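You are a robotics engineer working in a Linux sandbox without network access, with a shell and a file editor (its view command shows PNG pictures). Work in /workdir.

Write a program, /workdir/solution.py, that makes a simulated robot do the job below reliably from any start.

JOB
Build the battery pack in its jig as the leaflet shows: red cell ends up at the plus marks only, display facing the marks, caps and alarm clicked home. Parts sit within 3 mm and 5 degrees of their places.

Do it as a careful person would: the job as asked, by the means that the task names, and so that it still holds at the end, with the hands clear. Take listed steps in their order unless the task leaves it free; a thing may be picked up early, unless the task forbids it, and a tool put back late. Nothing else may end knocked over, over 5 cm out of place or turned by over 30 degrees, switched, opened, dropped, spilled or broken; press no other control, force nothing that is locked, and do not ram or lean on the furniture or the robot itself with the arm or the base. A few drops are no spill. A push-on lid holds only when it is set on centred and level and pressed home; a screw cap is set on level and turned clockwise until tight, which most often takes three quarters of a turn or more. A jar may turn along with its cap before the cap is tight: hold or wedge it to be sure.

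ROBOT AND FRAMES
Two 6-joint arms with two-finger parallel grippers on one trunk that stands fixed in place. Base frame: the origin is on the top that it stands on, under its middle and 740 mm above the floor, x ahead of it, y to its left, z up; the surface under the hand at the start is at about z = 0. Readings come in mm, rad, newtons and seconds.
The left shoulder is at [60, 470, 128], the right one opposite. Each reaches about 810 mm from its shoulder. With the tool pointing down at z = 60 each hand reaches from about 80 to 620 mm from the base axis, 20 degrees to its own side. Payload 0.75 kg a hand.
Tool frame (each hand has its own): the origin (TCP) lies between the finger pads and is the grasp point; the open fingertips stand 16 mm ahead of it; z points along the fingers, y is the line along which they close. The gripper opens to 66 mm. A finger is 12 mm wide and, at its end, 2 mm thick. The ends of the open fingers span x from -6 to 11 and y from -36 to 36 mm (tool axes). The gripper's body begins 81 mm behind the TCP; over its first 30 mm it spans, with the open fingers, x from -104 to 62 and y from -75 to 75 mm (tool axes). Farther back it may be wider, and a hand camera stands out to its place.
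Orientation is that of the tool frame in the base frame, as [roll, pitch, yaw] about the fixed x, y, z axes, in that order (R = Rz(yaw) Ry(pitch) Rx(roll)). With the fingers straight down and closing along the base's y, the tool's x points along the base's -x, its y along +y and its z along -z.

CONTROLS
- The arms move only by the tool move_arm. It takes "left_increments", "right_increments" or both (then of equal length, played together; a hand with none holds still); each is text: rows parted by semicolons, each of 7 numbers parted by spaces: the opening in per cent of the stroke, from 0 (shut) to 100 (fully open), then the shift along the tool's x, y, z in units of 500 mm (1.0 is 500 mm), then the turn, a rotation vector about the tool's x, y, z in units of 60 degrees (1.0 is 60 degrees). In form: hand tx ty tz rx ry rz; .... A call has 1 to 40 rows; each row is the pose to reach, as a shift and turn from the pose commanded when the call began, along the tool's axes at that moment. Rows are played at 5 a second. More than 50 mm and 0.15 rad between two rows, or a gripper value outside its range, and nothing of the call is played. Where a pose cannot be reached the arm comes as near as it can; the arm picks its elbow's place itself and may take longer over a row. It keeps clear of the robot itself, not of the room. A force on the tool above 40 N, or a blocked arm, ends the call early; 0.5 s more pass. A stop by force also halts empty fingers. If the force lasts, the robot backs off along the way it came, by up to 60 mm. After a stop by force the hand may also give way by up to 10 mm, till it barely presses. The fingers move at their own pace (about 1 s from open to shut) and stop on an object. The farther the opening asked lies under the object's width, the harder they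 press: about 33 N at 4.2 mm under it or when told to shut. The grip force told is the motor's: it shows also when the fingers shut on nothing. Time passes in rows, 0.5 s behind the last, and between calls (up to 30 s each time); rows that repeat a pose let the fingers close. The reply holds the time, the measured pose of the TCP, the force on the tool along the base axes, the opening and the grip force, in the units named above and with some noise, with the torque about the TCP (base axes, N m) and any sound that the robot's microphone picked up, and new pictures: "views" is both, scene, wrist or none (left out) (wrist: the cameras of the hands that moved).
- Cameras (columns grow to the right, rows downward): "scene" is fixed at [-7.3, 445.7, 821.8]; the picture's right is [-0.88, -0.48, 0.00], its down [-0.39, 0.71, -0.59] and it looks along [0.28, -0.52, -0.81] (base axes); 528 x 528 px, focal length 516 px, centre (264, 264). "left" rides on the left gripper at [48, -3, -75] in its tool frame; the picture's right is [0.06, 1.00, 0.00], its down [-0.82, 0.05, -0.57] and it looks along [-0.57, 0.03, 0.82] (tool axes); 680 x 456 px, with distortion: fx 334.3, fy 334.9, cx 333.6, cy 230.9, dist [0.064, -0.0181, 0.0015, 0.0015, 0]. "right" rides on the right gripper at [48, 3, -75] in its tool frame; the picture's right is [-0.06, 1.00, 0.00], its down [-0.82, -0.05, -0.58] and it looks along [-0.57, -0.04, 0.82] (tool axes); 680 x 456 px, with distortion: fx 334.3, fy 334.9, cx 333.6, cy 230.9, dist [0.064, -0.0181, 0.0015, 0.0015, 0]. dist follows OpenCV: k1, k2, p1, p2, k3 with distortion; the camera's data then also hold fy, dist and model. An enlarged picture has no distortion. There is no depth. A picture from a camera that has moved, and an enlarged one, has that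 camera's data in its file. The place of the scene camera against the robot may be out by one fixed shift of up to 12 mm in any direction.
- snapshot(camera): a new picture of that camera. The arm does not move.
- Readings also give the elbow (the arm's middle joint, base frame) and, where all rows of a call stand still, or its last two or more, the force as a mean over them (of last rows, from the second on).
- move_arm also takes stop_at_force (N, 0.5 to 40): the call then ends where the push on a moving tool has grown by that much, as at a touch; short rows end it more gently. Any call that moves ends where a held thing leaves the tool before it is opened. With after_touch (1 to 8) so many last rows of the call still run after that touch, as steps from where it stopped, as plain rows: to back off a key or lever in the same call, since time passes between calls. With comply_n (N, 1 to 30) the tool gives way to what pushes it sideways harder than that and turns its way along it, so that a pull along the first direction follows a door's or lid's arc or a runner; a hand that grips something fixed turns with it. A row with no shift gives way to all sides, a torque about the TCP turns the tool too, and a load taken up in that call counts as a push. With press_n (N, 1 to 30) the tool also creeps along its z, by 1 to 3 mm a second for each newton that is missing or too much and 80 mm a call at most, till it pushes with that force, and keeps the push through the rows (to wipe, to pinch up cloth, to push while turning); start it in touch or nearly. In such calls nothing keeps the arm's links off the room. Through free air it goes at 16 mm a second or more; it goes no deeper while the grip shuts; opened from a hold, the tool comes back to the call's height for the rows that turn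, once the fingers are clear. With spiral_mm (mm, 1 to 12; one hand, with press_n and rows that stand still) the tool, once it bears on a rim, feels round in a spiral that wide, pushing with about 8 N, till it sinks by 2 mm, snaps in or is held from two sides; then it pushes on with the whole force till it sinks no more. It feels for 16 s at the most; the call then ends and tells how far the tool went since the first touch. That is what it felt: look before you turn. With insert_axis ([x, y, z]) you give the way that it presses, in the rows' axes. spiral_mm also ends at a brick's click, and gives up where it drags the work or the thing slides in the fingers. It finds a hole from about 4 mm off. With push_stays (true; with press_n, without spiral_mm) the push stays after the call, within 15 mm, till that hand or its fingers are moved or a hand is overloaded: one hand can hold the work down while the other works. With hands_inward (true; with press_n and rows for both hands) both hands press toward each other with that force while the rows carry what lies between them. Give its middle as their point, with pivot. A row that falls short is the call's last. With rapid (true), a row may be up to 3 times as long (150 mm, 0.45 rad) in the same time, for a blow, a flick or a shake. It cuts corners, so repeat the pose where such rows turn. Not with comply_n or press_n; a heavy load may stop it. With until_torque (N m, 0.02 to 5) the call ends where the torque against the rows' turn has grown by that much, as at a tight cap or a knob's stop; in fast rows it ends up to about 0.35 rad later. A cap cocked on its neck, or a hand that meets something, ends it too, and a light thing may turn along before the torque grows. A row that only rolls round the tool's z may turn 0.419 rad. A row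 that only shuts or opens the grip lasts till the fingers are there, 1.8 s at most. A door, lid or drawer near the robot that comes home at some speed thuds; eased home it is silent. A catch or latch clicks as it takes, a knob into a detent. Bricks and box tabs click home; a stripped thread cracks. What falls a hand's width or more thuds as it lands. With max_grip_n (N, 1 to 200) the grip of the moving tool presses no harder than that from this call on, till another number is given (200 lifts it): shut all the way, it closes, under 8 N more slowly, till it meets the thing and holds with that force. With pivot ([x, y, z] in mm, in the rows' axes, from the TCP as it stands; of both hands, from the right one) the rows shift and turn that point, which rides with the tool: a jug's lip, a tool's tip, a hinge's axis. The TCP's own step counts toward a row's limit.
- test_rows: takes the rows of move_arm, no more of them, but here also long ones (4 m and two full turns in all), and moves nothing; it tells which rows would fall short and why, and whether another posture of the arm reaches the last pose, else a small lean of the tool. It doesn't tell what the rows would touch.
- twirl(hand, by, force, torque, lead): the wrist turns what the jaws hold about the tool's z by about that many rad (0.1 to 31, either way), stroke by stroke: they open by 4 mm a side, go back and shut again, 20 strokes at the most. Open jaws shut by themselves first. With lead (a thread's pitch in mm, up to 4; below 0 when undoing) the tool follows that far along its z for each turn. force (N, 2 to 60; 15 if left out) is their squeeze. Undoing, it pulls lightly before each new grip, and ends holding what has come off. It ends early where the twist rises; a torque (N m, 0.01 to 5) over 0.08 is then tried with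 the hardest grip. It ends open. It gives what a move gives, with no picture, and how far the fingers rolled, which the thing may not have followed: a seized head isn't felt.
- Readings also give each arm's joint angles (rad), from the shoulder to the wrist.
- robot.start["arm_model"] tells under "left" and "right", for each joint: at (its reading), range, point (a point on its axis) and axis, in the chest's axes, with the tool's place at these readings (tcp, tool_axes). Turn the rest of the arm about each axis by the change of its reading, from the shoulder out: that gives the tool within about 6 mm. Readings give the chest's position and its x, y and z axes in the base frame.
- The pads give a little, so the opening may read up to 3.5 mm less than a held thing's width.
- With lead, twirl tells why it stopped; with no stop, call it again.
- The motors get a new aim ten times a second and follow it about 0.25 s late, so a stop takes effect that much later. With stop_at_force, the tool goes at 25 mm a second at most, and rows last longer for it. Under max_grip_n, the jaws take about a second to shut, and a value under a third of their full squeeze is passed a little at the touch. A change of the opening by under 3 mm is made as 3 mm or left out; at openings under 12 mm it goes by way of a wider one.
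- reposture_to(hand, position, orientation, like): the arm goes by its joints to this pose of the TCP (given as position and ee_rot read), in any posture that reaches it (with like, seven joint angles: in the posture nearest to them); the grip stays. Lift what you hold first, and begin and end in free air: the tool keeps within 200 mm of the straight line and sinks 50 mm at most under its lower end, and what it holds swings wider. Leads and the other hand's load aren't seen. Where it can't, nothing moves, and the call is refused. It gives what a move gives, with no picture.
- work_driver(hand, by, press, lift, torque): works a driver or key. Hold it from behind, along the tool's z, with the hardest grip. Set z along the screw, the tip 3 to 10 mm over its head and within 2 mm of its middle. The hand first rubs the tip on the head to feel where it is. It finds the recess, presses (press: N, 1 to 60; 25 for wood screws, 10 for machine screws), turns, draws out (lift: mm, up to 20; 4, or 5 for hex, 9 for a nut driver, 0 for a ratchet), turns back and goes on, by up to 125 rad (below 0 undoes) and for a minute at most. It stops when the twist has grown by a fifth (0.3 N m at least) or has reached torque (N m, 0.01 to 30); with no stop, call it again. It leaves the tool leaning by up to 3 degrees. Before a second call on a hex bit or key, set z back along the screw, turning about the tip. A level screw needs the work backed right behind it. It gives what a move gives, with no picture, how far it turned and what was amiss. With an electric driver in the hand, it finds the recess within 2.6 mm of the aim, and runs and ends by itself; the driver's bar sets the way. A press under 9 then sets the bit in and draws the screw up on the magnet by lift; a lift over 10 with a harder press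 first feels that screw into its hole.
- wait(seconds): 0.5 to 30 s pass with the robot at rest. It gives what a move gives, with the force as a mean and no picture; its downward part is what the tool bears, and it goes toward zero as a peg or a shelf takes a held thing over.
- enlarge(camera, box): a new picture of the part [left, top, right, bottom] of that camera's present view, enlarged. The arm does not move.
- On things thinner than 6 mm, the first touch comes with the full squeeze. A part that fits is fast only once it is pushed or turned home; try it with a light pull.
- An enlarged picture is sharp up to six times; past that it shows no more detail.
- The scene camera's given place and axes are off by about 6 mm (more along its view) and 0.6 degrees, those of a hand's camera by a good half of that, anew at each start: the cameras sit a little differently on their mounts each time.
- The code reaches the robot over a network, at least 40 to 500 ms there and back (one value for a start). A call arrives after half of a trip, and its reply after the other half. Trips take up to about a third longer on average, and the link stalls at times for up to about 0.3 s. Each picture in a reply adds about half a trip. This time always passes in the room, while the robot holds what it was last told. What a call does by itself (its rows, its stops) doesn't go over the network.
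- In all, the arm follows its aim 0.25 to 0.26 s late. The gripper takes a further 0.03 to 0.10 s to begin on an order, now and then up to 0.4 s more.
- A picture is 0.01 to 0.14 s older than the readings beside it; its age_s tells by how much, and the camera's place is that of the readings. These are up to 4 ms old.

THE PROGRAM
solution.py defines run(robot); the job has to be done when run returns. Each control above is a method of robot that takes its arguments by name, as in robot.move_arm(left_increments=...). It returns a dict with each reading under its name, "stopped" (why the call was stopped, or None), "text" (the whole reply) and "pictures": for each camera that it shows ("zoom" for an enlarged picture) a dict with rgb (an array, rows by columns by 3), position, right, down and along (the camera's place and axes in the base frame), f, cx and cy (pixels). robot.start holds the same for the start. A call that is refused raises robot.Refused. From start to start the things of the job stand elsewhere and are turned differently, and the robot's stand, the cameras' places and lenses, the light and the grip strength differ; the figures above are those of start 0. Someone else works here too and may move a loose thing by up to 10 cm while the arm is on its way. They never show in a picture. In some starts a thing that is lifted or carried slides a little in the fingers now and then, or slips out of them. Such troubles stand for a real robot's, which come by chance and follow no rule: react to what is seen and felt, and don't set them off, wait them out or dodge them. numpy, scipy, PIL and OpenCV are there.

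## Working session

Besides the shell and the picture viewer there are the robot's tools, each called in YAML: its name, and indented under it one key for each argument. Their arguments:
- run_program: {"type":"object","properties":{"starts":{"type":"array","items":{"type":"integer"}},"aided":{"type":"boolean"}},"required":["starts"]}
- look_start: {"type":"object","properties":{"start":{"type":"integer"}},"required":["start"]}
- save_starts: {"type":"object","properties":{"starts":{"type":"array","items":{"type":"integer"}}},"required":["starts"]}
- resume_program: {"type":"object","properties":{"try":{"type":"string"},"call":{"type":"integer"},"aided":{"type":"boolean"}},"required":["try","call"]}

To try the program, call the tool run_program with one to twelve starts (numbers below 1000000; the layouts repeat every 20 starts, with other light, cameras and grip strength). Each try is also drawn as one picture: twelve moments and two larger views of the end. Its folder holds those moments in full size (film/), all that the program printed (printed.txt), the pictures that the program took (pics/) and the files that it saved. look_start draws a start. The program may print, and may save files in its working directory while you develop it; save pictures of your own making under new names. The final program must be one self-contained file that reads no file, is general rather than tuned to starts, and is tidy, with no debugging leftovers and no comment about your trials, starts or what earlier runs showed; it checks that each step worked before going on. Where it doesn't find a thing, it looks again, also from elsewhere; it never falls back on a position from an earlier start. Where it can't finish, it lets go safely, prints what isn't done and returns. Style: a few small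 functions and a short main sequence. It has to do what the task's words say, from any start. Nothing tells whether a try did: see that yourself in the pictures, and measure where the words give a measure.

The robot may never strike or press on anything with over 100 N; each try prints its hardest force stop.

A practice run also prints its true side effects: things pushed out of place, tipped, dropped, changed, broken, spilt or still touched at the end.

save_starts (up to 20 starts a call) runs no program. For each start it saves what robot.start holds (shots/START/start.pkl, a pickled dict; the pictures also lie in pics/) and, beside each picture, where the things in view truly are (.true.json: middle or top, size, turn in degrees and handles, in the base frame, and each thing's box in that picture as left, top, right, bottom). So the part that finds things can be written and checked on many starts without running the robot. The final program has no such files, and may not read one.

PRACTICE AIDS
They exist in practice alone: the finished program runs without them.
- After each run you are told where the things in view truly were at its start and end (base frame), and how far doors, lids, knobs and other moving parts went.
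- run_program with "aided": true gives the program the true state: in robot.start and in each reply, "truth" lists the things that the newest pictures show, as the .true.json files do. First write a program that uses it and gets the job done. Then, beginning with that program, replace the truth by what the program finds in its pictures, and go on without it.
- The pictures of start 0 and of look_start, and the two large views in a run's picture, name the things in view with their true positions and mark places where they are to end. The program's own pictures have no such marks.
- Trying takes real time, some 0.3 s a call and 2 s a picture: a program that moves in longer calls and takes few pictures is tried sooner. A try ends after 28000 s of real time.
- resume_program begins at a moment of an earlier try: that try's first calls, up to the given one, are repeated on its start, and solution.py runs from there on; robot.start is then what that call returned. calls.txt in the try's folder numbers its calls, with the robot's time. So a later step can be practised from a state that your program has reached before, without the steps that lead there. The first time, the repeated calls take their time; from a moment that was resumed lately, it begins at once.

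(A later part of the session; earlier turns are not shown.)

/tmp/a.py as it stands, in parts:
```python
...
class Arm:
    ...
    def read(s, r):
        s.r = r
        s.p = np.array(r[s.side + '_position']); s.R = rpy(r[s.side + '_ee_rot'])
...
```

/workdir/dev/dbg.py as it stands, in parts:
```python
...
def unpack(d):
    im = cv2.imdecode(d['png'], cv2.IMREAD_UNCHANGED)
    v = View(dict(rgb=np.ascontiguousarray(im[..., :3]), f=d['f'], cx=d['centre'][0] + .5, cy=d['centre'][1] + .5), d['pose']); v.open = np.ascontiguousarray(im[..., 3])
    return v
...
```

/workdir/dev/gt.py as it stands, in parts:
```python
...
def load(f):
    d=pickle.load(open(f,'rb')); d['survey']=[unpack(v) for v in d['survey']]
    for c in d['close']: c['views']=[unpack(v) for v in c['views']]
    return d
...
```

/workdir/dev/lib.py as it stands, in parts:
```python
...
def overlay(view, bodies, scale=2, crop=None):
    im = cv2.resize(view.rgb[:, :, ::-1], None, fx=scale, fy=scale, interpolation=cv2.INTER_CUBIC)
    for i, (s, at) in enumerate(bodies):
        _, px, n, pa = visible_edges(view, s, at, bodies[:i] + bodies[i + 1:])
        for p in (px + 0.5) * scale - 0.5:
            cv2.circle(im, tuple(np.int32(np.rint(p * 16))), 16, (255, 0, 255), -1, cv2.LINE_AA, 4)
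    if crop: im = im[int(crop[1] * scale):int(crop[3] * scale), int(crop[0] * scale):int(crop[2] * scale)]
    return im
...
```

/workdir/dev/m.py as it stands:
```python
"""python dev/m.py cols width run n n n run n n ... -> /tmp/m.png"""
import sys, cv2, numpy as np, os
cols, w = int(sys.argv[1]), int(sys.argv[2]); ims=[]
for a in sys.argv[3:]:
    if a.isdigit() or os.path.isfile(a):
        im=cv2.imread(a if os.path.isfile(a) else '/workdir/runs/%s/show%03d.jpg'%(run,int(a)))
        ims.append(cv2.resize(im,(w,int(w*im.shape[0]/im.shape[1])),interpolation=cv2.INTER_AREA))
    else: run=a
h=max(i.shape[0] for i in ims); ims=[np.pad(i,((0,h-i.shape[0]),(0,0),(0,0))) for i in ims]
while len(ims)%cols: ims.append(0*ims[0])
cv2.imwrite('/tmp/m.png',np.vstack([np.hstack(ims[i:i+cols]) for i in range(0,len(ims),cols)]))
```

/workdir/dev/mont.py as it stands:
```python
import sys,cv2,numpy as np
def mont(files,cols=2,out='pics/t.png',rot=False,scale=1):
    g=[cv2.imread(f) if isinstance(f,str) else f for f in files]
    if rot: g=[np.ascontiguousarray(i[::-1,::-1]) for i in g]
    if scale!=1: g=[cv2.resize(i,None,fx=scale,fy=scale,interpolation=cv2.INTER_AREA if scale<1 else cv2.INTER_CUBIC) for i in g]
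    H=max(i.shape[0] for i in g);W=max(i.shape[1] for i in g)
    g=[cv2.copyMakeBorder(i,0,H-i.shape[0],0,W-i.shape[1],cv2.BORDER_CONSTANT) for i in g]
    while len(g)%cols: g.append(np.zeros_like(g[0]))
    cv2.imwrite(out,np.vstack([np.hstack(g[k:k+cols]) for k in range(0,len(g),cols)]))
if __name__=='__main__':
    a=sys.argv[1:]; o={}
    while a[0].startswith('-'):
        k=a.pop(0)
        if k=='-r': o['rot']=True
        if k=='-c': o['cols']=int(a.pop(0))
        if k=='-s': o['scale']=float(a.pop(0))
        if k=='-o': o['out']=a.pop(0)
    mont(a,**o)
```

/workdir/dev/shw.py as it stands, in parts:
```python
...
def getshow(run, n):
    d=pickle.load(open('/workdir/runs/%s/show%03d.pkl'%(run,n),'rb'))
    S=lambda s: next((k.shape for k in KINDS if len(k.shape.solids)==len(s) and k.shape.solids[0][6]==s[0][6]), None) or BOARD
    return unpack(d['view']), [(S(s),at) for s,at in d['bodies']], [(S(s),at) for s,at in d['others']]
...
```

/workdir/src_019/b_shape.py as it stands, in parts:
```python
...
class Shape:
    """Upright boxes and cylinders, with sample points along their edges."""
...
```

```bash
cd /workdir; awk '/MOVE spacer/{f=1} /MOVE contact/{f=0} f' runs/021_start234/debug.txt | cut -c1-150 | tail -n 58; echo; grep -v '^    step' runs/021_start238/debug.txt | grep -n -B7 -A1 TROUBLE | cut -c1-170
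```

```text
  gripped 26.9 of 28.0 [-0.24 -0.36 -2.13 -0.09 -0.01 -0.02]
    step [  0.95  -0.65 -42.87] [-0.49 -0.16  0.  ] [-0.3 -1.8 -4.1] 
    step [  1.04  -0.34 -41.47] [-0.49 -0.16  0.  ] [-0.4 -0.3 -6.7] 
    step [  1.15  -1.03 -39.65] [-0.78 -0.19 -0.06] [-0.3  2.4 -7.4] 
    step [  0.77  -0.09 -33.94] [-0.75 -0.3  -0.05] [ 0.3  1.3 -7. ] 
    step [  0.16  -1.37 -28.43] [-0.75 -0.3  -0.28] [ 0.6  1.3 -8.3] 
    step [ -1.18  -0.55 -22.17] [-0.45  0.1  -0.3 ] [ 0.2  1.7 -7.9] 
    step [ -0.95   0.56 -15.38] [0.   0.   0.01] [ 0.   2.3 -7.2] 
    step [-0.62  0.3  -9.17] [ 0.04 -0.11  0.01] [ 0.   1.2 -6.9] 
    step [-0.93 -0.12 -7.16] [-0.09 -0.08  0.13] [ 1.   1.1 -7.5] 
    step [ 0.1   0.14 -1.85] [-0.05 -0.19  0.36] [ 0.7  1.8 -7.4] 
  sight right share 0.65 [ 1.83  0.57 -0.21  0.01 -0.11 -0.05] [0.42 0.51 0.44 0.09 0.09 0.07]
  refit share 0.81 [-0.22 -0.98 -0.42  0.31  0.52  0.39] wide 1
  [show 20]
    step [-0.7  -0.95 63.74] [-0.32  0.23 -0.13] [ -7.4 -15.3  -4.9] 
    step [-0.24 -0.52 61.44] [-0.49  0.34 -0.13] [ -5.7 -12.9  -1.6] 
    step [ 0.73  1.55 60.92] [-0.03  0.12 -0.13] [1.2 2.1 4.8] 
    step [ 0.73  1.32 54.92] [-0.03  0.12 -0.13] [2.5 4.9 4.6] 
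    step [ 0.1  -0.41 47.33] [-0.32  0.23 -0.14] [3.2 7.6 2.9] 
    step [-0.3  -0.69 41.83] [-0.2   0.23 -0.14] [2.5 6.9 3.8] 
    step [ 0.38  0.51 40.72] [ 0.09  0.01 -0.14] [2.  3.2 4.6] 
    step [ 0.48  0.64 38.61] [ 0.21  0.01 -0.14] [-0.2 -0.5  4. ] 
    step [ 0.48  0.73 35.51] [ 0.21  0.01 -0.14] [1.2 2.  4.6] 
    step [ 0.4   0.65 34.31] [ 0.26 -0.04 -0.14] [1.1 2.5 4.5] 
    step [-0.02 -0.12 32.22] [ 0.09  0.01 -0.14] [1.4 4.1 4.5] 
    step [-0.25 -0.87 29.42] [-0.03  0.12  0.03] [3.2 6.7 4.3] 
    step [-0.01 -0.6  28.12] [ 0.21  0.01 -0.03] [2.9 5.2 4.4] 
    step [ 0.19 -0.8  27.02] [ 0.21  0.01 -0.14] [1.8 4.7 3.5] 
    step [ 0.09 -1.11 25.92] [ 0.21  0.01 -0.14] [2.8 4.8 4. ] 
    step [ 0.09 -1.11 25.72] [ 0.21  0.01 -0.14] [2.4 4.5 3.8] 
    step [ 0.31 -0.69 24.41] [ 0.26 -0.04 -0.15] [2.  2.6 5.1] 
    step [ 0.21 -0.4  23.11] [ 0.26 -0.04 -0.15] [-0.3  0.4  4. ] 
    step [ 0.53 -0.56 20.91] [ 0.38 -0.1  -0.15] [0.9 2.8 4.8] 
    step [ 0.03 -0.98 16.61] [ 0.38 -0.1  -0.15] [2.1 4.3 4.7] 
    step [ 0.24 -0.55 14.21] [ 0.5  -0.11 -0.15] [1.5 1.3 4.3] 
    step [ 0.14 -0.67  8.6 ] [ 0.5  -0.11 -0.15] [1.4 1.  4.5] 
    step [ 0.34 -0.38  6.  ] [ 0.5  -0.11 -0.15] [-0.3  2.4  4.6] 
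    step [-0.16 -0.56  3.1 ] [ 0.32 -0.11 -0.15] [-4.2 -8.8  3. ] 
    step [-0.16 -0.6   3.11] [ 0.21 -0.12 -0.15] [-3.2 -5.   5. ] 
    step [-0.06 -0.46  3.1 ] [ 0.32 -0.11 -0.15] [-2.  -3.2  6.2] 
    step [ 0.04 -0.26  3.  ] [ 0.32 -0.11 -0.15] [ 1.7  4.3 11.5] B
    step [-0.04 -0.16  3.  ] [ 0.32 -0.17 -0.15] [-0.2 -1.3 11.4] B
    step [ 0.04 -0.06  3.  ] [ 0.32 -0.11 -0.15] [ -5.7 -11.3   9.6] B
    step [ 0.44 -0.04  3.2 ] [ 0.38 -0.11 -0.15] [-2.5 -5.3 11.3] B
    step [ 0.44 -0.06  3.1 ] [ 0.32 -0.11 -0.15] [-2.2 -4.6 15.5] B
  left 0.1 False
    step [ -0.38   0.07 -32.29] [-0.12  0.24  0.  ] [ 1.6  3.1 -4.3] 
    step [ -0.81  -0.5  -30.68] [-0.35  0.35  0.  ] [ 0.2  0.1 -6.3] 
    step [ -0.38   0.26 -26.89] [-0.24  0.23  0.  ] [ 0.5 -0.5 -5.6] 
    step [ -0.43  -0.68 -23.07] [-0.41  0.4   0.01] [ 1.   2.8 -7.3] 
    step [  0.08   0.77 -17.88] [-0.3   0.35  0.01] [ 0.8  3.  -7.7] 
    step [ -0.12  -0.04 -12.17] [-0.41  0.35  0.01] [ 1.   1.1 -6.5] 
    step [-0.05  0.51 -7.49] [-0.    0.13  0.01] [ 4.3  7.5 -3.9] 
    step [-0.25 -0.38 -4.59] [-0.    0.13  0.01] [ 1.1  1.8 -6.3] 
    step [-0.25 -0.46 -0.28] [-0.    0.13  0.01] [ 0.8  2.2 -5.9] 
  refit share 0.71 [ 0.99 -0.29  0.57  0.17  0.28 -0.  ] wide 1
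  [show 21]
  seated [272.14 -36.49  75.08] off [ 0.99 -0.29  0.57]

128-  seated [263.75 -34.45  75.89] off [ 0.88 -2.28  1.38]
129-MOVE contact board [ 403.8  -145.41   25.38] right cost 4.6 True t 962.8 tilts 3 0 width 28.0 cpu 102
130-  sight right share 0.67 [ 1.02  0.53  1.21  0.09 -0.02  0.06] [0.51 0.27 0.25 0.06 0.12 0.07]
131-  refit share 0.72 [ 0.45 -0.5   1.41 -0.47 -2.59 -0.15] wide 1
132-  [show 26]
133-  gripped 27.0 of 28.0 [-1.66 -1.45 -1.99  0.14 -0.24  0.22]
134-  TEXT 1003.5 stopped in row 1 (right hand): the held thing left the tool; the commanded pose is now the measured one ['stopped in row 1 (right hand): the held thing 
135:TROUBLE the right arm was stopped (stopped in row 1 (right hand): the held thing left the tool; the commanded pose is now the measured one)
136-  sight left share 0.64 [ 0.38 -0.09 -0.53 -0.02 -0.06  0.03] [0.59 0.67 0.33 0.12 0.08 0.08]
--
252-   merits [0.6  0.59 0.59 0.45]
253-  [show 45]
254-  way up [ 121.86 -239.7     7.03] [ 0.63 -0.78  0.02] merit 0.60
255-MOVE socket cap [ 121.86 -239.7     7.03] right cost 17.8 True t 1660.3 tilts 39 50 width 21.0 cpu 173
256-  sight right share 0.85 [-1.19  0.29  2.22 -0.05  0.06 -0.07] [0.65 0.87 0.82 0.17 0.06 0.15]
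257-  refit share 0.00 [ 0.1   0.1   0.1  -0.02  0.12 -0.38] wide 4
258-  [show 46]
259:TROUBLE the socket cap is not where it was
260-  sight left share 0.61 [-0.83  0.87 -0.35  0.03  0.06 -0.06] [0.63 0.69 0.37 0.12 0.1  0.07]
```

```bash
cd /workdir; ls runs | cut -c1-3 | uniq -c | tail -12; grep -c "way up" runs/01[4-9]*/debug.txt runs/02*/debug.txt 2>/dev/null | awk -F: '{s+=$2} END {print s}'; python - <<'EOF'
import pickle
d=pickle.load(open('/workdir/runs/021_start226/show056.pkl','rb'))
print(d.keys())
for t in d['truth']:
    if t['name'] in('socket cap','lock cap','voltage alarm'): print(t)
EOF
ls dev; cat dev/vs.py | head -30; df -h /workdir | tail -1; python dev/m.py 3 560 021_start226 55 56 57
```

```text
      1 010
      2 011
      9 012
      2 013
      1 014
      4 015
      8 016
      8 017
     10 018
     10 019
     10 020
      3 021
344
dict_keys(['view', 'views', 'truth', 'bodies', 'others'])
{'name': 'lock cap', 'centre': [283.0, -108.0, 94.0], 'size': [16.0, 16.0, 14.0], 'yaw': 79.0, 'tilt': 0, 'foot_top_z': [86.0, 101.0]}
{'name': 'lock cap', 'centre': [282.0, 59.0, 94.0], 'size': [16.0, 16.0, 14.0], 'yaw': -141.0, 'tilt': 0, 'foot_top_z': [86.0, 101.0]}
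{'name': 'socket cap', 'centre': [92.0, -260.0, 7.0], 'size': [21.0, 13.0, 17.0], 'yaw': -92.0, 'tilt': 90, 'foot_top_z': [0.0, 13.0]}
{'name': 'voltage alarm', 'centre': [282.0, -56.0, 102.0], 'size': [38.0, 13.0, 30.0], 'yaw': -90.0, 'tilt': 0, 'foot_top_z': [87.0, 117.0]}
D.pkl
armdata.pkl
armdata.py
armfit.py
base0.py
bias.py
build.py
cols.pkl
cols.py
dbg.py
dims.py
ev.sh
final.py
gt.pkl
gt.py
kin0.py
lib.py
m.py
marks.py
masks.pkl
mc.py
measure.py
mont.py
pl.py
poles.py
rec.py
rec2.py
rec3.py
rec4.py
replay.py
seq.py
shw.py
solution_013.py
stock.py
sub.py
truth.py
vs.py
x1.py
x2.py
x3.py
exec(open('/workdir/dev/lib.py').read())
class B(Bench):
    def __init__(s,board): s.board,s.parts,s.clutter,s.mistaken=board,[],relief([]),[]
def getviews(run):
    d=pickle.load(open('/workdir/runs/%s/views.pkl'%run,'rb')); V=d['views']
    surveys=[[unpack(v[2]) for v in V[i+1:i+11]] for i,v in enumerate(V) if v[1]=='scene']
    return B(d['board']),surveys,{v[0]:v[2] for v in V}
def built(bench,n):
    bench.parts=[]
    for kind,seat,_ in STEPS[:n]:
        p=Part(kind,bench.board@seat); p.seat=seat; bench.parts.append(p)
def votepic(e,paint):
    v=e.votes[...,HUE[paint]]; im=e.view.rgb[::2,::2,::-1]//2
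    return np.uint8(np.clip(im+np.dstack([np.maximum(-v,0)*40,0*v,np.maximum(v,0)*255]),0,255))
/dev/vda        252G  6.4G   75G   8% /
```

View /tmp/m.png

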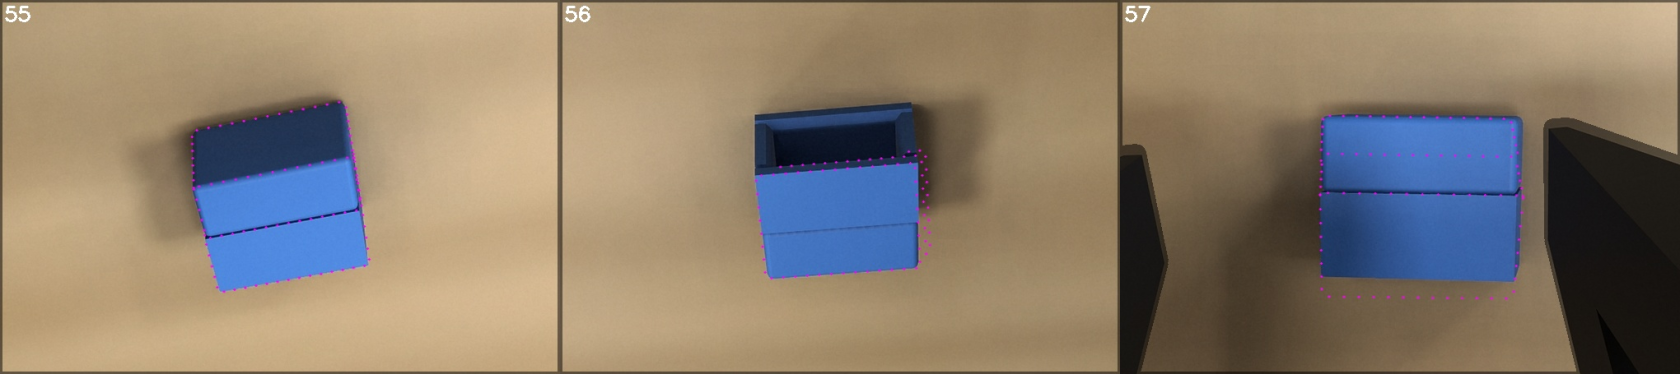

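```bash
cd /workdir; awk '$1>=620 && $1<=690 {printf "%s:%s%s ", $1, $2, ($4=="move_arm"?"":"("$4")")}' runs/020_start234/calls.txt; echo; ls runs/020_start234/film; cat > solution.py <<'EOF'
def run(robot):
    r = robot.start
    print(r["text"][:900])
    r = robot.snapshot(camera="scene")
    for t in r["truth"]:
        if t["name"] in ("cell spacer", "cell case"):
            print(t)
    robot.snapshot(camera="right")
    robot.snapshot(camera="left")
EOF
python - <<'EOF'
import cv2
cv2.imwrite('/tmp/m.png',cv2.imread('/workdir/runs/020_start234/pics/653_zoom.png'))
EOF
```

```text
620:830.7 621:831.7 622:832.8 623:833.8 624:834.8 625:835.8 626:836.8 627:837.8 628:839.1 629:840.3 630:841.4 631:842.5 632:843.5 633:844.5 634:845.5 635:846.5 636:847.5 637:848.5 638:849.9 639:851.1 640:852.3 641:853.3 642:854.3 643:855.3 644:856.3 645:858.1 646:859.0 647:859.4(enlarge) 648:861.7 649:862.7 650:863.7 651:864.7 652:865.7 653:866.8 654:867.8 655:868.8 656:869.7 657:870.8 658:871.7 659:872.8 660:873.8 661:874.8 662:875.8 663:876.8 664:877.8 665:878.8 666:879.8 667:880.9 668:881.9 669:882.9 670:884.1 671:885.9 672:886.9 673:887.9 674:888.9 675:889.9 676:890.9 677:891.9 678:893.0 679:894.0 680:894.8 681:895.9 682:896.9 683:897.9 684:898.9 685:899.9 686:900.9 687:902.0 688:903.0 689:904.0 690:905.0 
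00_0s.png
01_54s.png
02_167s.png
03_260s.png
04_407s.png
05_764s.png
06_913s.png
07_1255s.png
08_1521s.png
09_1710s.png
10_2299s.png
11_2438s.png
```

resume_program:
  try: "020_start234"
  call: 669
  aided: true

```text
start 234: the program ran to its end; ended at 883 s after 3 calls; force stops 1, the hardest at 40 N; side effects: cells spacer is still touched; picture: runs/022_start234/film.png
truly, at the start (base frame, mm): battery cell middle [162.0, 154.0, 35.0], turned 178.0 degrees; battery cell middle [265.0, 117.0, 44.0], turned -65.0 degrees; battery cell middle [325.0, 162.0, 44.0], turned -40.0 degrees; battery cell middle [265.0, 162.0, 44.0], turned -15.0 degrees; battery cell middle [350.0, 108.0, 44.0], turned 55.0 degrees; battery cell middle [325.0, 207.0, 44.0], turned 35.0 degrees; cell spacer middle [186.0, -30.0, 15.0], turned 107.0 degrees; contact board middle [423.0, -137.0, 27.0], turned -90.0 degrees; lock cap middle [100.0, -67.0, 7.0], turned 23.0 degrees; lock cap middle [13.0, -104.0, 7.0], turned -117.0 degrees; socket cap middle [192.0, -257.0, 12.0], turned -180.0 degrees; voltage alarm middle [285.0, -215.0, 25.0], turned -90.0 degrees; cell case middle [282.0, -25.0, 52.0], turned -90.0 degrees; green project board middle [327.0, -25.0, 12.0], turned -90.0 degrees; battery pack leaflet middle [587.0, -3.0, 133.0], turned -90.0 degrees; blue club t-shirt middle [342.0, 426.0, 39.0], its own corners (two of the hem, then the upper outer ends) [[346.0, 507.0, 6.0], [365.0, 431.0, 5.0], [243.0, 410.0, 5.0], [415.0, 487.0, 7.0]], the middle of its top edge [289.0, 334.0, 6.0], 17% lying open
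truly, at the end (base frame, mm): battery cell middle [279.0, -68.0, 56.0], turned 121.0 degrees; battery cell middle [279.0, -93.0, 58.0], turned 169.0 degrees; battery cell middle [280.0, 32.0, 50.0], turned 58.0 degrees; battery cell middle [279.0, -43.0, 54.0], turned -66.0 degrees; battery cell middle [279.0, -18.0, 53.0], turned 150.0 degrees; battery cell middle [280.0, 7.0, 51.0], turned 27.0 degrees; cell spacer middle [182.0, -33.0, 15.0], turned 106.0 degrees; contact board middle [420.0, -137.0, 27.0], turned -90.0 degrees; lock cap middle [100.0, -67.0, 7.0], turned 23.0 degrees; lock cap middle [13.0, -104.0, 7.0], turned -117.0 degrees; socket cap middle [188.0, -256.0, 11.0], turned 180.0 degrees; voltage alarm middle [282.0, -215.0, 25.0], turned -90.0 degrees; cell case middle [280.0, -30.0, 57.0], turned -91.0 degrees; green project board middle [325.0, -25.0, 12.0], turned -90.0 degrees; blue club t-shirt middle [342.0, 426.0, 39.0], its own corners (two of the hem, then the upper outer ends) [[346.0, 507.0, 6.0], [365.0, 431.0, 5.0], [243.0, 410.0, 5.0], [415.0, 487.0, 7.0]], the middle of its top edge [289.0, 334.0, 6.0], 17% lying open; shirt tub middle [332.0, 435.0, 43.0], turned -180.0 degrees
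t: 882.9
left_position: [322.5, 415.8, 240.2]
left_ee_rot: [-3.131, -0.016, 2.941]
left_wrist_force: [-0.3, 0.5, 0.6]
left_moment: [0.01, 0.0, 0.01]
left_gripper_width: 31.9
left_grasp_force: 0.0
left_joint angles: [0.195, -0.29, 0.0, 1.836, 0.01, 1.613, -0.007]
left_elbow: [32.1, 476.0, 433.1]
right_position: [178.3, -29.2, 29.3]
right_ee_rot: [-2.986, -0.196, -1.313]
right_wrist_force: [-2.7, -10.5, 7.7]
right_moment: [-0.26, 0.07, -0.13]
right_gripper_width: 26.9
right_grasp_force: 29.3
right_joint angles: [1.405, 0.545, 0.0, 1.477, -0.234, 1.243, -0.351]
right_elbow: [94.0, -266.1, 354.0]
right joints allow a turn about the tool's z of: [3.316, -2.618]
chest position: [0.0, 0.2, 128.0]
chest axes: [[1.0, 0.0, 0.0], [0.0, 1.0, 0.0], [0.0, 0.0, 1.0]]
stops so far: 1, the hardest at 40 N
{'name': 'cell spacer', 'centre': [182.0, -34.0, 15.0], 'size': [181.0, 28.0, 16.0], 'yaw': 106.0, 'tilt': 9, 'foot_top_z': [0.0, 29.0]}
{'name': 'cell case', 'centre': [280.0, -30.0, 57.0], 'size': [180.0, 28.0, 85.0], 'yaw': -91.0, 'tilt': 4, 'foot_top_z': [9.0, 105.0]}
```

```bash
cd /workdir; grep -n enlarge runs/020_start234/calls.txt | sed -n 14,26p | tr '\n' ' '; echo; ls runs/020_start234/pics | grep zoom.png | sort -n | sed -n 14,26p | tr '\n' ' '; echo; awk '$1>=572 && $1<=648 {printf "%s:%.1f%s ", $1, $2-p, ($4=="move_arm"?"":"("$4")")} {p=$2}' runs/020_start234/calls.txt
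```

```text
427:427 617.1 s enlarge 475:475 665.5 s enlarge 479:479 673.6 s enlarge 508:508 707.8 s enlarge 554:554 754.0 s enlarge 576:576 783.1 s enlarge 604:604 813.5 s enlarge 647:647 859.4 s enlarge 772:772 1103.2 s enlarge 804:804 1137.4 s enlarge 830:830 1164.6 s enlarge 854:854 1189.7 s enlarge 893:893 1229.7 s enlarge 
470_zoom.png 520_zoom.png 524_zoom.png 554_zoom.png 601_zoom.png 624_zoom.png 653_zoom.png 697_zoom.png 826_zoom.png 859_zoom.png 885_zoom.png 909_zoom.png 949_zoom.png 
572:0.9 573:1.1 574:1.0 575:0.8 576:0.0(enlarge) 577:1.6 578:1.0 579:1.0 580:1.0 581:1.0 582:1.0 583:1.1 584:1.0 585:1.0 586:1.0 587:1.0 588:1.0 589:1.0 590:1.4 591:1.3 592:1.0 593:1.1 594:1.0 595:1.1 596:1.0 597:1.0 598:1.1 599:1.0 600:1.0 601:1.8 602:1.6 603:0.8 604:0.5(enlarge) 605:2.1 606:1.0 607:1.0 608:1.0 609:1.0 610:1.0 611:1.0 612:1.0 613:1.0 614:1.1 615:1.0 616:1.0 617:1.0 618:1.0 619:1.0 620:1.0 621:1.0 622:1.1 623:1.0 624:1.0 625:1.0 626:1.0 627:1.0 628:1.3 629:1.2 630:1.1 631:1.1 632:1.0 633:1.0 634:1.0 635:1.0 636:1.0 637:1.0 638:1.4 639:1.2 640:1.2 641:1.0 642:1.0 643:1.0 644:1.0 645:1.8 646:0.9 647:0.4(enlarge) 648:2.3 
```

```bash
cd /workdir; cat > solution.py <<'EOF'
def run(robot):
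    r = robot.start
    print([l for l in r["text"].split("\n") if l.startswith(("t:", "right_p", "right_ee", "right_w", "right_m", "right_g", "stop", "heard"))])
    r = robot.snapshot(camera="scene")
    for t in r["truth"]:
        if t["name"] in ("cell spacer", "cell case"):
            print(t)
    robot.snapshot(camera="right")
EOF
```

```text
(no output)
```

resume_program:
  try: "020_start234"
  call: 622
  aided: true

```text
start 234: the program ran to its end; ended at 833 s after 2 calls; force stops 0; side effects: cells spacer is still touched; picture: runs/023_start234/film.png
truly, at the start (base frame, mm): battery cell middle [162.0, 154.0, 35.0], turned 178.0 degrees; battery cell middle [265.0, 117.0, 44.0], turned -65.0 degrees; battery cell middle [325.0, 162.0, 44.0], turned -40.0 degrees; battery cell middle [265.0, 162.0, 44.0], turned -15.0 degrees; battery cell middle [350.0, 108.0, 44.0], turned 55.0 degrees; battery cell middle [325.0, 207.0, 44.0], turned 35.0 degrees; cell spacer middle [186.0, -30.0, 15.0], turned 107.0 degrees; contact board middle [423.0, -137.0, 27.0], turned -90.0 degrees; lock cap middle [100.0, -67.0, 7.0], turned 23.0 degrees; lock cap middle [13.0, -104.0, 7.0], turned -117.0 degrees; socket cap middle [192.0, -257.0, 12.0], turned -180.0 degrees; voltage alarm middle [285.0, -215.0, 25.0], turned -90.0 degrees; cell case middle [282.0, -25.0, 52.0], turned -90.0 degrees; green project board middle [327.0, -25.0, 12.0], turned -90.0 degrees; battery pack leaflet middle [587.0, -3.0, 133.0], turned -90.0 degrees; blue club t-shirt middle [342.0, 426.0, 39.0], its own corners (two of the hem, then the upper outer ends) [[346.0, 507.0, 6.0], [365.0, 431.0, 5.0], [243.0, 410.0, 5.0], [415.0, 487.0, 7.0]],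 the middle of its top edge [289.0, 334.0, 6.0], 17% lying open
truly, at the end (base frame, mm): battery cell middle [283.0, -63.0, 48.0], turned 121.0 degrees; battery cell middle [283.0, -88.0, 48.0], turned 169.0 degrees; battery cell middle [283.0, 37.0, 48.0], turned 59.0 degrees; battery cell middle [283.0, -37.0, 48.0], turned -66.0 degrees; battery cell middle [283.0, -13.0, 48.0], turned 150.0 degrees; battery cell middle [283.0, 12.0, 48.0], turned 26.0 degrees; cell spacer middle [281.0, -24.0, 101.0], turned 90.0 degrees; contact board middle [423.0, -137.0, 27.0], turned -90.0 degrees; lock cap middle [100.0, -67.0, 7.0], turned 23.0 degrees; lock cap middle [13.0, -104.0, 7.0], turned -117.0 degrees; socket cap middle [192.0, -257.0, 12.0], turned -180.0 degrees; voltage alarm middle [285.0, -215.0, 25.0], turned -90.0 degrees; cell case middle [283.0, -25.0, 51.0], turned -90.0 degrees; green project board middle [327.0, -25.0, 12.0], turned -90.0 degrees; blue club t-shirt middle [342.0, 426.0, 39.0], its own corners (two of the hem, then the upper outer ends) [[346.0, 507.0, 6.0], [365.0, 431.0, 5.0], [243.0, 410.0, 5.0], [415.0, 487.0, 7.0]], the middle of its top edge [289.0, 334.0, 6.0], 17% lying open; shirt tub middle [332.0, 435.0, 43.0], turned -180.0 degrees
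['t: 832.8', 'right_position: [280.7, -22.8, 116.4]', 'right_ee_rot: [-3.129, 0.019, -1.543]', 'right_wrist_force: [1.1, 1.6, 11.7]', 'right_moment: [0.11, -0.05, 0.03]', 'right_gripper_width: 26.9', 'right_grasp_force: 29.3']
{'name': 'cell spacer', 'centre': [281.0, -24.0, 101.0], 'size': [181.0, 28.0, 16.0], 'yaw': 90.0, 'tilt': 1, 'foot_top_z': [93.0, 110.0]}
{'name': 'cell case', 'centre': [283.0, -25.0, 51.0], 'size': [180.0, 28.0, 85.0], 'yaw': -90.0, 'tilt': 0, 'foot_top_z': [9.0, 94.0]}
```

resume_program:
  try: "020_start234"
  call: 628
  aided: true

```text
start 234: the program ran to its end; ended at 839 s after 2 calls; force stops 0; side effects: cells spacer is still touched; picture: runs/024_start234/film.png
truly, at the start (base frame, mm): battery cell middle [162.0, 154.0, 35.0], turned 178.0 degrees; battery cell middle [265.0, 117.0, 44.0], turned -65.0 degrees; battery cell middle [325.0, 162.0, 44.0], turned -40.0 degrees; battery cell middle [265.0, 162.0, 44.0], turned -15.0 degrees; battery cell middle [350.0, 108.0, 44.0], turned 55.0 degrees; battery cell middle [325.0, 207.0, 44.0], turned 35.0 degrees; cell spacer middle [186.0, -30.0, 15.0], turned 107.0 degrees; contact board middle [423.0, -137.0, 27.0], turned -90.0 degrees; lock cap middle [100.0, -67.0, 7.0], turned 23.0 degrees; lock cap middle [13.0, -104.0, 7.0], turned -117.0 degrees; socket cap middle [192.0, -257.0, 12.0], turned -180.0 degrees; voltage alarm middle [285.0, -215.0, 25.0], turned -90.0 degrees; cell case middle [282.0, -25.0, 52.0], turned -90.0 degrees; green project board middle [327.0, -25.0, 12.0], turned -90.0 degrees; battery pack leaflet middle [587.0, -3.0, 133.0], turned -90.0 degrees; blue club t-shirt middle [342.0, 426.0, 39.0], its own corners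 (two of the hem, then the upper outer ends) [[346.0, 507.0, 6.0], [365.0, 431.0, 5.0], [243.0, 410.0, 5.0], [415.0, 487.0, 7.0]], the middle of its top edge [289.0, 334.0, 6.0], 17% lying open
truly, at the end (base frame, mm): battery cell middle [283.0, -63.0, 48.0], turned 121.0 degrees; battery cell middle [283.0, -88.0, 48.0], turned 169.0 degrees; battery cell middle [283.0, 37.0, 48.0], turned 59.0 degrees; battery cell middle [282.0, -37.0, 48.0], turned -66.0 degrees; battery cell middle [283.0, -12.0, 48.0], turned 150.0 degrees; battery cell middle [283.0, 12.0, 48.0], turned 26.0 degrees; cell spacer middle [281.0, -25.0, 93.0], turned 91.0 degrees; contact board middle [423.0, -137.0, 27.0], turned -90.0 degrees; lock cap middle [100.0, -67.0, 7.0], turned 23.0 degrees; lock cap middle [13.0, -104.0, 7.0], turned -117.0 degrees; socket cap middle [192.0, -257.0, 12.0], turned -180.0 degrees; voltage alarm middle [285.0, -215.0, 25.0], turned -90.0 degrees; cell case middle [282.0, -25.0, 51.0], turned -90.0 degrees; green project board middle [327.0, -25.0, 12.0], turned -90.0 degrees; blue club t-shirt middle [342.0, 426.0, 39.0], its own corners (two of the hem, then the upper outer ends) [[346.0, 507.0, 6.0], [365.0, 431.0, 5.0], [243.0, 410.0, 5.0], [415.0, 487.0, 7.0]], the middle of its top edge [289.0, 334.0, 6.0], 17% lying open; shirt tub middle [332.0, 435.0, 43.0], turned -180.0 degrees
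['t: 839.1', 'right_position: [280.8, -23.9, 107.4]', 'right_ee_rot: [-3.135, 0.01, -1.541]', 'right_wrist_force: [6.7, 13.7, 6.6]', 'right_moment: [-0.32, 0.07, 0.01]', 'right_gripper_width: 26.9', 'right_grasp_force: 29.3']
{'name': 'cell spacer', 'centre': [281.0, -25.0, 93.0], 'size': [181.0, 28.0, 16.0], 'yaw': 91.0, 'tilt': 6, 'foot_top_z': [75.0, 111.0]}
{'name': 'cell case', 'centre': [282.0, -25.0, 51.0], 'size': [180.0, 28.0, 85.0], 'yaw': -90.0, 'tilt': 0, 'foot_top_z': [9.0, 94.0]}
```

```bash
cd /workdir; python - <<'EOF'
import glob,re,collections
import numpy as np
L=collections.defaultdict(list); att=collections.defaultdict(list); ref=collections.defaultdict(list)
for f in sorted(glob.glob('runs/01[678]*/debug.txt')+glob.glob('runs/021*/debug.txt')):
    lines=open(f).read().split('\n'); kind=None; held=False
    for i,l in enumerate(lines):
        m=re.match(r'MOVE ([a-z ]+) \[',l)
        if m: kind=m.group(1); held=False; n=[]; att[kind].append(n)
        if 'gripped' in l: held=True
        m=re.match(r'  left (\S+) (\w+)',l)
        if m: L[kind].append(float(m.group(1))); n.append(float(m.group(1))); held='after'
        m=re.match(r'  refit share (\S+) \[(.*)\]',l)
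        if m and held is True: ref[kind].append([float(m.group(1))]+list(map(float,m.group(2).split())))
        if 'TEXT' in l and 'left the tool' in l: print(f[5:18],kind,lines[i-1].strip()[:60])
for k in L:
    print(k,'n',len(L[k]),'pct',np.percentile(L[k],[0,2,10,50,90,100]).round(1),'retries',[a for a in att[k] if len(a)>1])
    r=np.array(ref[k]); print('    in-hand: share min %.2f'%r[:,0].min(),'sd',r[:,1:].std(0).round(1),'max',np.abs(r[:,1:]).max(0).round(1))
EOF
```

```text
021_start238/ contact board step [ -0.36  -0.82 -26.62] [-0.26  0.41  0.22] [ 0.5 -0.7 -
cell n 174 pct [-1.5 -1.4 -0.9 -0.3  0.3 25.5] retries [[25.5, 0.4]]
    in-hand: share min 0.56 sd [0.5 0.3 1.2 0.5 0.4 0.2] max [3.8 1.6 9.5 1.5 1.9 0.6]
spacer n 35 pct [-1.4 -1.3 -0.3  0.8 27.2 27.7] retries [[27.7, 27.0, 27.3, 18.5, -0.1], [26.6, -0.2], [27.4, 27.6, 1.2]]
    in-hand: share min 0.49 sd [0.6 0.8 1.6 1.2 0.6 0.3] max [1.7 1.7 5.  3.3 1.4 0.8]
contact board n 44 pct [-2.5 -1.  -0.7  0.1 10.9 11.3] retries [[11.3, -0.0], [11.1, 10.0, 10.5, 10.4, 11.1, 8.7], [10.8, 10.8, 10.8, 10.7, 11.0, -0.1], [10.8, 11.1, 10.7, 10.5, 10.2, -0.6]]
    in-hand: share min 0.72 sd [0.5 0.9 0.6 0.3 0.3 0.2] max [1.9 1.6 2.7 0.7 1.4 0.3]
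lock cap n 57 pct [-1.8 -1.1 -0.7 -0.1  0.7  1.1] retries [[0.1, 0.7, 0.8, 0.3]]
    in-hand: share min 0.61 sd [0.8 0.9 0.4 0.7 0.5 0.4] max [2.  2.2 1.1 2.1 2.7 1.3]
alarm n 24 pct [-2.1 -1.7 -1.   0.2  0.8  1.3] retries []
    in-hand: share min 0.50 sd [0.9 0.8 0.8 0.9 0.7 0.3] max [2.3 2.2 3.6 5.6 2.5 1.8]
socket cap n 25 pct [-2.6 -2.2 -1.2  0.2  1.3  1.7] retries []
    in-hand: share min 0.56 sd [1.2 1.2 1.7 1.1 1.6 0.5] max [2.8 2.2 8.6 3.8 4.8 1.1]
```

```bash
cd /workdir; cat > /tmp/s.py <<'EOF'
exec(open('/workdir/dev/lib.py').read())
import re
for f in sorted(glob.glob('runs/01[678]*/debug.txt')+glob.glob('runs/021*/debug.txt')):
    lines=[l for l in open(f).read().split('\n') if not l.startswith('    step')]; kind=None
    for i,l in enumerate(lines):
        m=re.match(r'MOVE ([a-z ]+) \[',l)
        if m: kind=m.group(1); mv=l
        m=re.match(r'  left (\S+) False',l)
        if m and float(m.group(1))>4 and kind in('spacer','contact board'):
            m2=re.match(r'  \[show (\d+)',lines[i+1])
            if not m2: continue
            d=pickle.load(open(f[:-9]+'show%03d.pkl'%int(m2.group(1)),'rb'))
            T={t['name']:t for t in d['truth']}
            p=T.get('cell spacer' if kind=='spacer' else kind); c=T.get('cell case') or T.get('cell spacer')
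            print(f[5:17],kind[:4],m2.group(1),mv.split(']')[1][:7],'left',m.group(1),'true off',np.subtract(p['centre'],c['centre'])[:2] if p and c else None,p and (p['yaw'],p['tilt']),c and (c['name'],c['yaw']), [x[:70] for x in lines[i-6:i] if 'aim' in x or 'refit' in x][-1:])
EOF
python /tmp/s.py; cat dev/bias.py | head -40
```

```text
016_start107 cont 32  right  left 11.3 true off [-2.  2.] (-90.0, 0) ('cell case', -90.0) ['  aim share 0.00 [0. 0. 0.]']
017_start133 cont 26  right  left 11.1 true off [1. 3.] (-90.0, 0) ('cell case', -90.0) ['  refit share 0.78 [-0.25  1.3  -0.13 -0.12  0.01  0.22] wide 1']
017_start133 cont 28  right  left 10.0 true off [2. 3.] (-90.0, 0) ('cell case', -90.0) ['  refit share 0.80 [ 0.22  0.24  0.05 -0.05  0.43 -0.01] wide 1']
017_start133 cont 30  right  left 10.5 true off [3. 3.] (-90.0, 0) ('cell case', -90.0) ['  refit share 0.79 [-0.18  0.15 -0.12 -0.16  0.31 -0.07] wide 1']
017_start133 cont 32  right  left 10.4 true off [0. 4.] (-90.0, 0) ('cell case', -90.0) ['  refit share 0.78 [ 0.06 -0.19 -0.02  0.08 -0.03  0.04] wide 1']
017_start133 cont 34  right  left 11.1 true off [2. 5.] (-90.0, 0) ('cell case', -90.0) ['  refit share 0.79 [-0.12  0.01 -0.2   0.02  0.22  0.05] wide 1']
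017_start133 cont 36  right  left 8.7 true off [0. 1.] (-90.0, 0) ('cell case', -90.0) ['  refit share 0.79 [ 0.32  0.11  0.27  0.01  0.3  -0.09] wide 1']
017_start138 cont 24  right  left 10.8 true off [0. 3.] (-90.0, 0) ('cell case', -90.0) ['  refit share 0.77 [ 0.48 -0.62 -0.32  0.27  0.06 -0.  ] wide 1']
017_start138 cont 26  right  left 10.8 true off [-1.  3.] (-90.0, 0) ('cell case', -90.0) ['  refit share 0.78 [-0.03  0.15  0.21  0.01  0.53  0.07] wide 1']
017_start138 cont 28  right  left 10.8 true off [0. 3.] (-90.0, 0) ('cell case', -90.0) ['  refit share 0.79 [0.25 0.18 0.05 0.05 0.6  0.12] wide 1']
017_start138 cont 30  right  left 10.7 true off [-3.  3.] (-90.0, 0) ('cell case', -90.0) ['  refit share 0.78 [-0.04 -0.18  0.15 -0.    0.32 -0.04] wide 1']
017_start138 cont 32  right  left 11.0 true off [-2.  4.] (-90.0, 0) ('cell case', -90.0) ['  refit share 0.79 [ 0.21 -0.07 -0.42 -0.09  0.82  0.04] wide 1']
018_start153 spac 23  right  left 27.7 true off [0. 3.] (-90.0, 0) ('cell case', -90.0) ['  refit share 0.63 [ 0.81  1.06 -0.66 -2.32  1.3   0.34] wide 4']
018_start153 spac 25  right  left 27.0 true off [0. 3.] (-90.0, 0) ('cell case', -90.0) ['  refit share 0.58 [ 0.3  -0.51  0.19  0.83 -0.15 -0.09] wide 4']
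018_start153 spac 27  right  left 27.3 true off [2. 2.] (-90.0, 1) ('cell case', -90.0) ['  refit share 0.61 [-0.2   0.38 -0.23 -0.83  0.04  0.16] wide 4']
018_start153 spac 29  right  left 18.5 true off [-2.  1.] (-91.0, 6) ('cell case', -90.0) ['  refit share 0.59 [-0.25  0.02  0.31  0.46  0.03 -0.02] wide 4']
018_start153 cont 36  right  left 10.8 true off [0. 2.] (-90.0, 0) ('cell case', -90.0) ['  aim share 0.49 [ 0.51 -0.22  0.  ]']
018_start153 cont 39  right  left 11.1 true off [0. 4.] (-90.0, 0) ('cell case', -90.0) ['  aim share 0.50 [1.03 0.18 0.  ]']
018_start153 cont 42  right  left 10.7 true off [2. 3.] (-90.0, 0) ('cell case', -90.0) ['  aim share 0.44 [ 0.44 -0.11  0.  ]']
018_start153 cont 45  right  left 10.5 true off [-1.  1.] (-90.0, 0) ('cell case', -90.0) ['  aim share 0.47 [ 0.56 -0.01  0.  ]']
018_start153 cont 48  right  left 10.2 true off [1. 3.] (-90.0, 0) ('cell case', -90.0) ['  aim share 0.45 [ 0.06 -1.54  0.  ]']
021_start226 spac 25  right  left 26.6 true off [1. 2.] (90.0, 1) ('cell case', -90.0) ['  refit share 0.85 [ 1.72  0.78 -0.13 -1.1   0.12  0.43] wide 1']
021_start238 spac 21  right  left 27.4 true off [-1.  4.] (-90.0, 1) ('cell case', -90.0) ['  refit share 0.77 [-0.2  -0.66  0.14 -0.29  0.06  0.64] wide 1']
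021_start238 spac 23  right  left 27.6 true off [-1.  2.] (-90.0, 1) ('cell case', -90.0) ['  refit share 0.77 [ 0.57  0.39 -0.02  0.12  0.92 -0.12] wide 1']
"""Error of the held part's estimated place at each hover, relative to the case, in tool-like (camera) terms."""
exec(open('/workdir/dev/lib.py').read())
NAMES={'cell':'battery cell','spacer':'cell spacer','contact board':'contact board','lock cap':'lock cap','alarm':'voltage alarm','socket cap':'socket cap'}
KS={len(k.shape.solids):k for k in KINDS}
def kind_of(solids):
    for k in KINDS:
        if len(k.shape.solids)==len(solids) and np.allclose(k.shape.solids[0][:2],solids[0][:2]): return k
rows=[]
for f in sorted(glob.glob('/workdir/runs/01[89]*/show*.pkl')):
    d=pickle.load(open(f,'rb'))
    if not d.get('sigma') or d['sigma'][1]!=0.4 or not d['truth']: continue
    k=kind_of(d['bodies'][0][0]); at=d['bodies'][0][1]; board=d['others'][-1][1]
    case=[t for t in d['truth'] if t['name']=='cell case']
    if not case: continue
    m=apply(at,k.shape.bounds.mean(0)); rel=m-board[:3,3]
    if norm(rel[:2])>110: continue
    c=[np.array(t['centre'])-np.array(case[0]['centre'])*(1,1,0) for t in d['truth'] if t['name']==NAMES[k.name]]
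    if not c: continue
    e=min((rel-x for x in c),key=norm)
    tool=d['centre']; fx=unit(tool[:3,0]*(1,1,0)); fy=np.cross(-Z,fx)
    rows.append((k.name,f.split('/')[-2][4:],f[-7:-4],e,np.array([e@fx,e@fy,e[2]])))
for k in KINDS:
    R=[r for r in rows if r[0]==k.name]; E=np.array([r[4] for r in R])
    print(k.name,len(R),'mean',E.mean(0),'sd',E.std(0))
    if k in (SPACER,CONTACT):
        for r in R: print('   ',*r[1:])
```

```bash
cd /workdir; sed -i "s#glob.glob('/workdir/runs/01\[89\]\*/show\*.pkl')#glob.glob('/workdir/runs/01[78]*/show*.pkl')+glob.glob('/workdir/runs/02*/show*.pkl')#" dev/bias.py; python dev/bias.py | cut -c1-100
```

```text
cell 127 mean [ 0.22 -0.02  0.17] sd [0.55 0.82 0.48]
spacer 28 mean [ 0.62 -0.31  0.09] sd [1.46 0.99 0.61]
    start122 021 [ 2.01 -0.64  0.14] [ 0.64 -2.01  0.14]
    start124 024 [0.49 0.4  0.98] [-0.4  -0.49  0.98]
    start126 024 [ 1.42 -0.23  0.5 ] [-0.22  1.42  0.5 ]
    start129 020 [-0.03 -0.83  0.81] [0.83 0.03 0.81]
    start133 022 [-1.26 -2.13  0.67] [2.11 1.29 0.67]
    start134 021 [0.54 1.56 0.27] [-1.57 -0.53  0.27]
    start136 022 [-0.81 -0.22  0.69] [0.22 0.81 0.69]
    start138 020 [ 1.28 -1.94  0.47] [ 1.93 -1.29  0.47]
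    start140 021 [-0.22  0.42 -0.19] [ 0.43 -0.21 -0.19]
    start143 022 [ 0.74  0.42 -0.88] [-0.41 -0.75 -0.88]
    start145 021 [-0.17 -2.95 -0.79] [ 2.95  0.22 -0.79]
    start146 025 [ 0.9 -1.8  1.2] [-1.79  0.92  1.2 ]
    start151 022 [ 0.16 -0.98  0.47] [ 0.98 -0.16  0.47]
    start153 022 [ 0.91 -2.3   0.28] [ 2.3  -0.91  0.28]
    start153 024 [-0.43 -2.31 -0.37] [ 2.3   0.45 -0.37]
    start153 026 [-0.5  -2.65  0.32] [2.65 0.52 0.32]
    start153 028 [ 0.45 -0.34  0.01] [ 0.34 -0.45  0.01]
    start153 030 [ 0.01  0.87 -0.83] [-0.87 -0.01 -0.83]
    start155 021 [ 0.43 -1.24 -0.64] [ 1.24 -0.42 -0.64]
    start157 021 [ 0.8   2.66 -0.34] [-2.66 -0.79 -0.34]
    start158 021 [-0.71  2.05 -0.14] [-2.05  0.71 -0.14]
    start159 021 [ 1.32 -0.24 -0.67] [ 0.23 -1.32 -0.67]
    start226 024 [-0.35 -0.95 -0.89] [ 0.95  0.35 -0.89]
    start226 026 [-0.51 -0.62 -0.07] [ 0.61  0.52 -0.07]
    start234 020 [ 0.63 -0.52 -0.12] [ 0.52 -0.63 -0.12]
    start238 020 [ 2.42 -2.09  0.41] [ 2.09 -2.41  0.41]
    start238 022 [ 2.24 -1.84  0.1 ] [ 1.87 -2.21  0.1 ]
    start238 024 [ 1.49 -2.07  1.16] [ 2.09 -1.46  1.16]
contact board 36 mean [ 1.31  0.12 -0.15] sd [1.31 1.05 0.64]
    start122 024 [ 0.9  -0.21 -0.24] [-0.21  0.9  -0.24]
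    start124 028 [-0.43  1.15 -0.16] [ 1.16 -0.42 -0.16]
    start126 027 [-0.5   0.57 -3.03] [-0.57  0.5  -3.03]
    start129 023 [ 0.94 -0.01  0.29] [-0.01  0.94  0.29]
    start133 025 [-0.6  -3.27  0.01] [3.26 0.67 0.01]
    start133 027 [-1.71 -2.15 -1.06] [ 2.11  1.76 -1.06]
    start133 029 [-1.86 -3.2  -0.11] [ 3.15  1.94 -0.11]
    start133 031 [-1.49 -2.72 -0.33] [ 2.7   1.54 -0.33]
    start133 033 [-1.23 -3.16  0.29] [3.13 1.31 0.29]
    start133 035 [-1.7  -3.3  -0.05] [ 3.26  1.78 -0.05]
    start134 024 [-0.32  1.41 -0.39] [-1.41  0.31 -0.39]
    start136 025 [-0.79  0.2  -0.1 ] [-0.2   0.79 -0.1 ]
    start138 023 [ 0.48 -2.05 -0.09] [ 2.05 -0.49 -0.09]
    start138 025 [ 1.39 -1.28 -0.15] [ 1.28 -1.39 -0.15]
    start138 027 [ 0.82 -1.86  0.73] [ 1.86 -0.82  0.73]
    start138 029 [ 2.09 -1.37 -0.01] [ 1.37 -2.09 -0.01]
    start138 031 [ 1.95 -1.72 -0.18] [ 1.73 -1.95 -0.18]
    start138 033 [ 2.24 -1.61 -0.  ] [ 1.62 -2.24 -0.  ]
    start140 024 [ 0.56 -1.89  0.15] [ 1.9  -0.53  0.15]
    start143 025 [ 0.39 -1.65 -0.59] [-1.65  0.39 -0.59]
    start145 024 [-0.24 -2.41 -0.72] [ 2.4   0.29 -0.72]
    start146 028 [-1.13 -0.6  -0.17] [ 0.59  1.14 -0.17]
    start151 025 [-0.7  -0.18  0.73] [0.17 0.7  0.73]
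    start153 034 [ 0.39 -1.47  0.2 ] [ 1.47 -0.39  0.2 ]
    start153 037 [ 0.9 -1.8  0.9] [ 1.8  -0.89  0.9 ]
    start153 040 [ 0.61 -2.21  0.3 ] [ 2.21 -0.61  0.3 ]
    start153 043 [ 0.04 -2.02  0.53] [ 2.02 -0.03  0.53]
    start153 046 [-0.96 -2.33 -0.31] [ 2.32  0.97 -0.31]
    start153 049 [ 0.08 -2.22 -0.47] [ 2.22 -0.09 -0.47]
    start155 025 [-0.3  -1.26 -0.06] [ 1.26  0.31 -0.06]
    start157 024 [ 0.2   1.48 -0.38] [-1.48 -0.19 -0.38]
    start158 024 [0.6  0.13 0.42] [-0.13 -0.6   0.42]
    start159 024 [ 0.64  0.82 -0.07] [ 0.82  0.64 -0.07]
    start226 029 [-0.67 -2.36 -0.74] [ 2.35  0.69 -0.74]
    start234 023 [ 0.94 -1.1   0.1 ] [ 1.11 -0.93  0.1 ]
    start238 028 [-0.36 -1.63 -0.5 ] [ 1.63  0.36 -0.5 ]
lock cap 40 mean [ 0.23 -0.2   0.34] sd [0.98 1.04 0.49]
alarm 19 mean [ 0.11 -0.04  0.42] sd [0.91 0.64 0.47]
socket cap 20 mean [ 0.09 -0.22 -0.  ] sd [1.63 1.27 1.45]
```

```bash
cd /workdir; cat > /tmp/s.py <<'EOF'
exec(open('/workdir/dev/lib.py').read())
ims=[]
for f in ['017_start133/show022','018_start153/show022','021_start238/show020','018_start157/show021']:
    d=pickle.load(open('runs/'+f+'.pkl','rb')); v=unpack(d['view'])
    B=[(Shape(s,2.0),a) for s,a in d['bodies']+d['others']]
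    ims.append(overlay(v,B,1.3))
cv2.imwrite('/tmp/m.png',np.vstack([np.hstack(ims[:2]),np.hstack(ims[2:])]))
EOF
python /tmp/s.py
```

```text
(no output)
```

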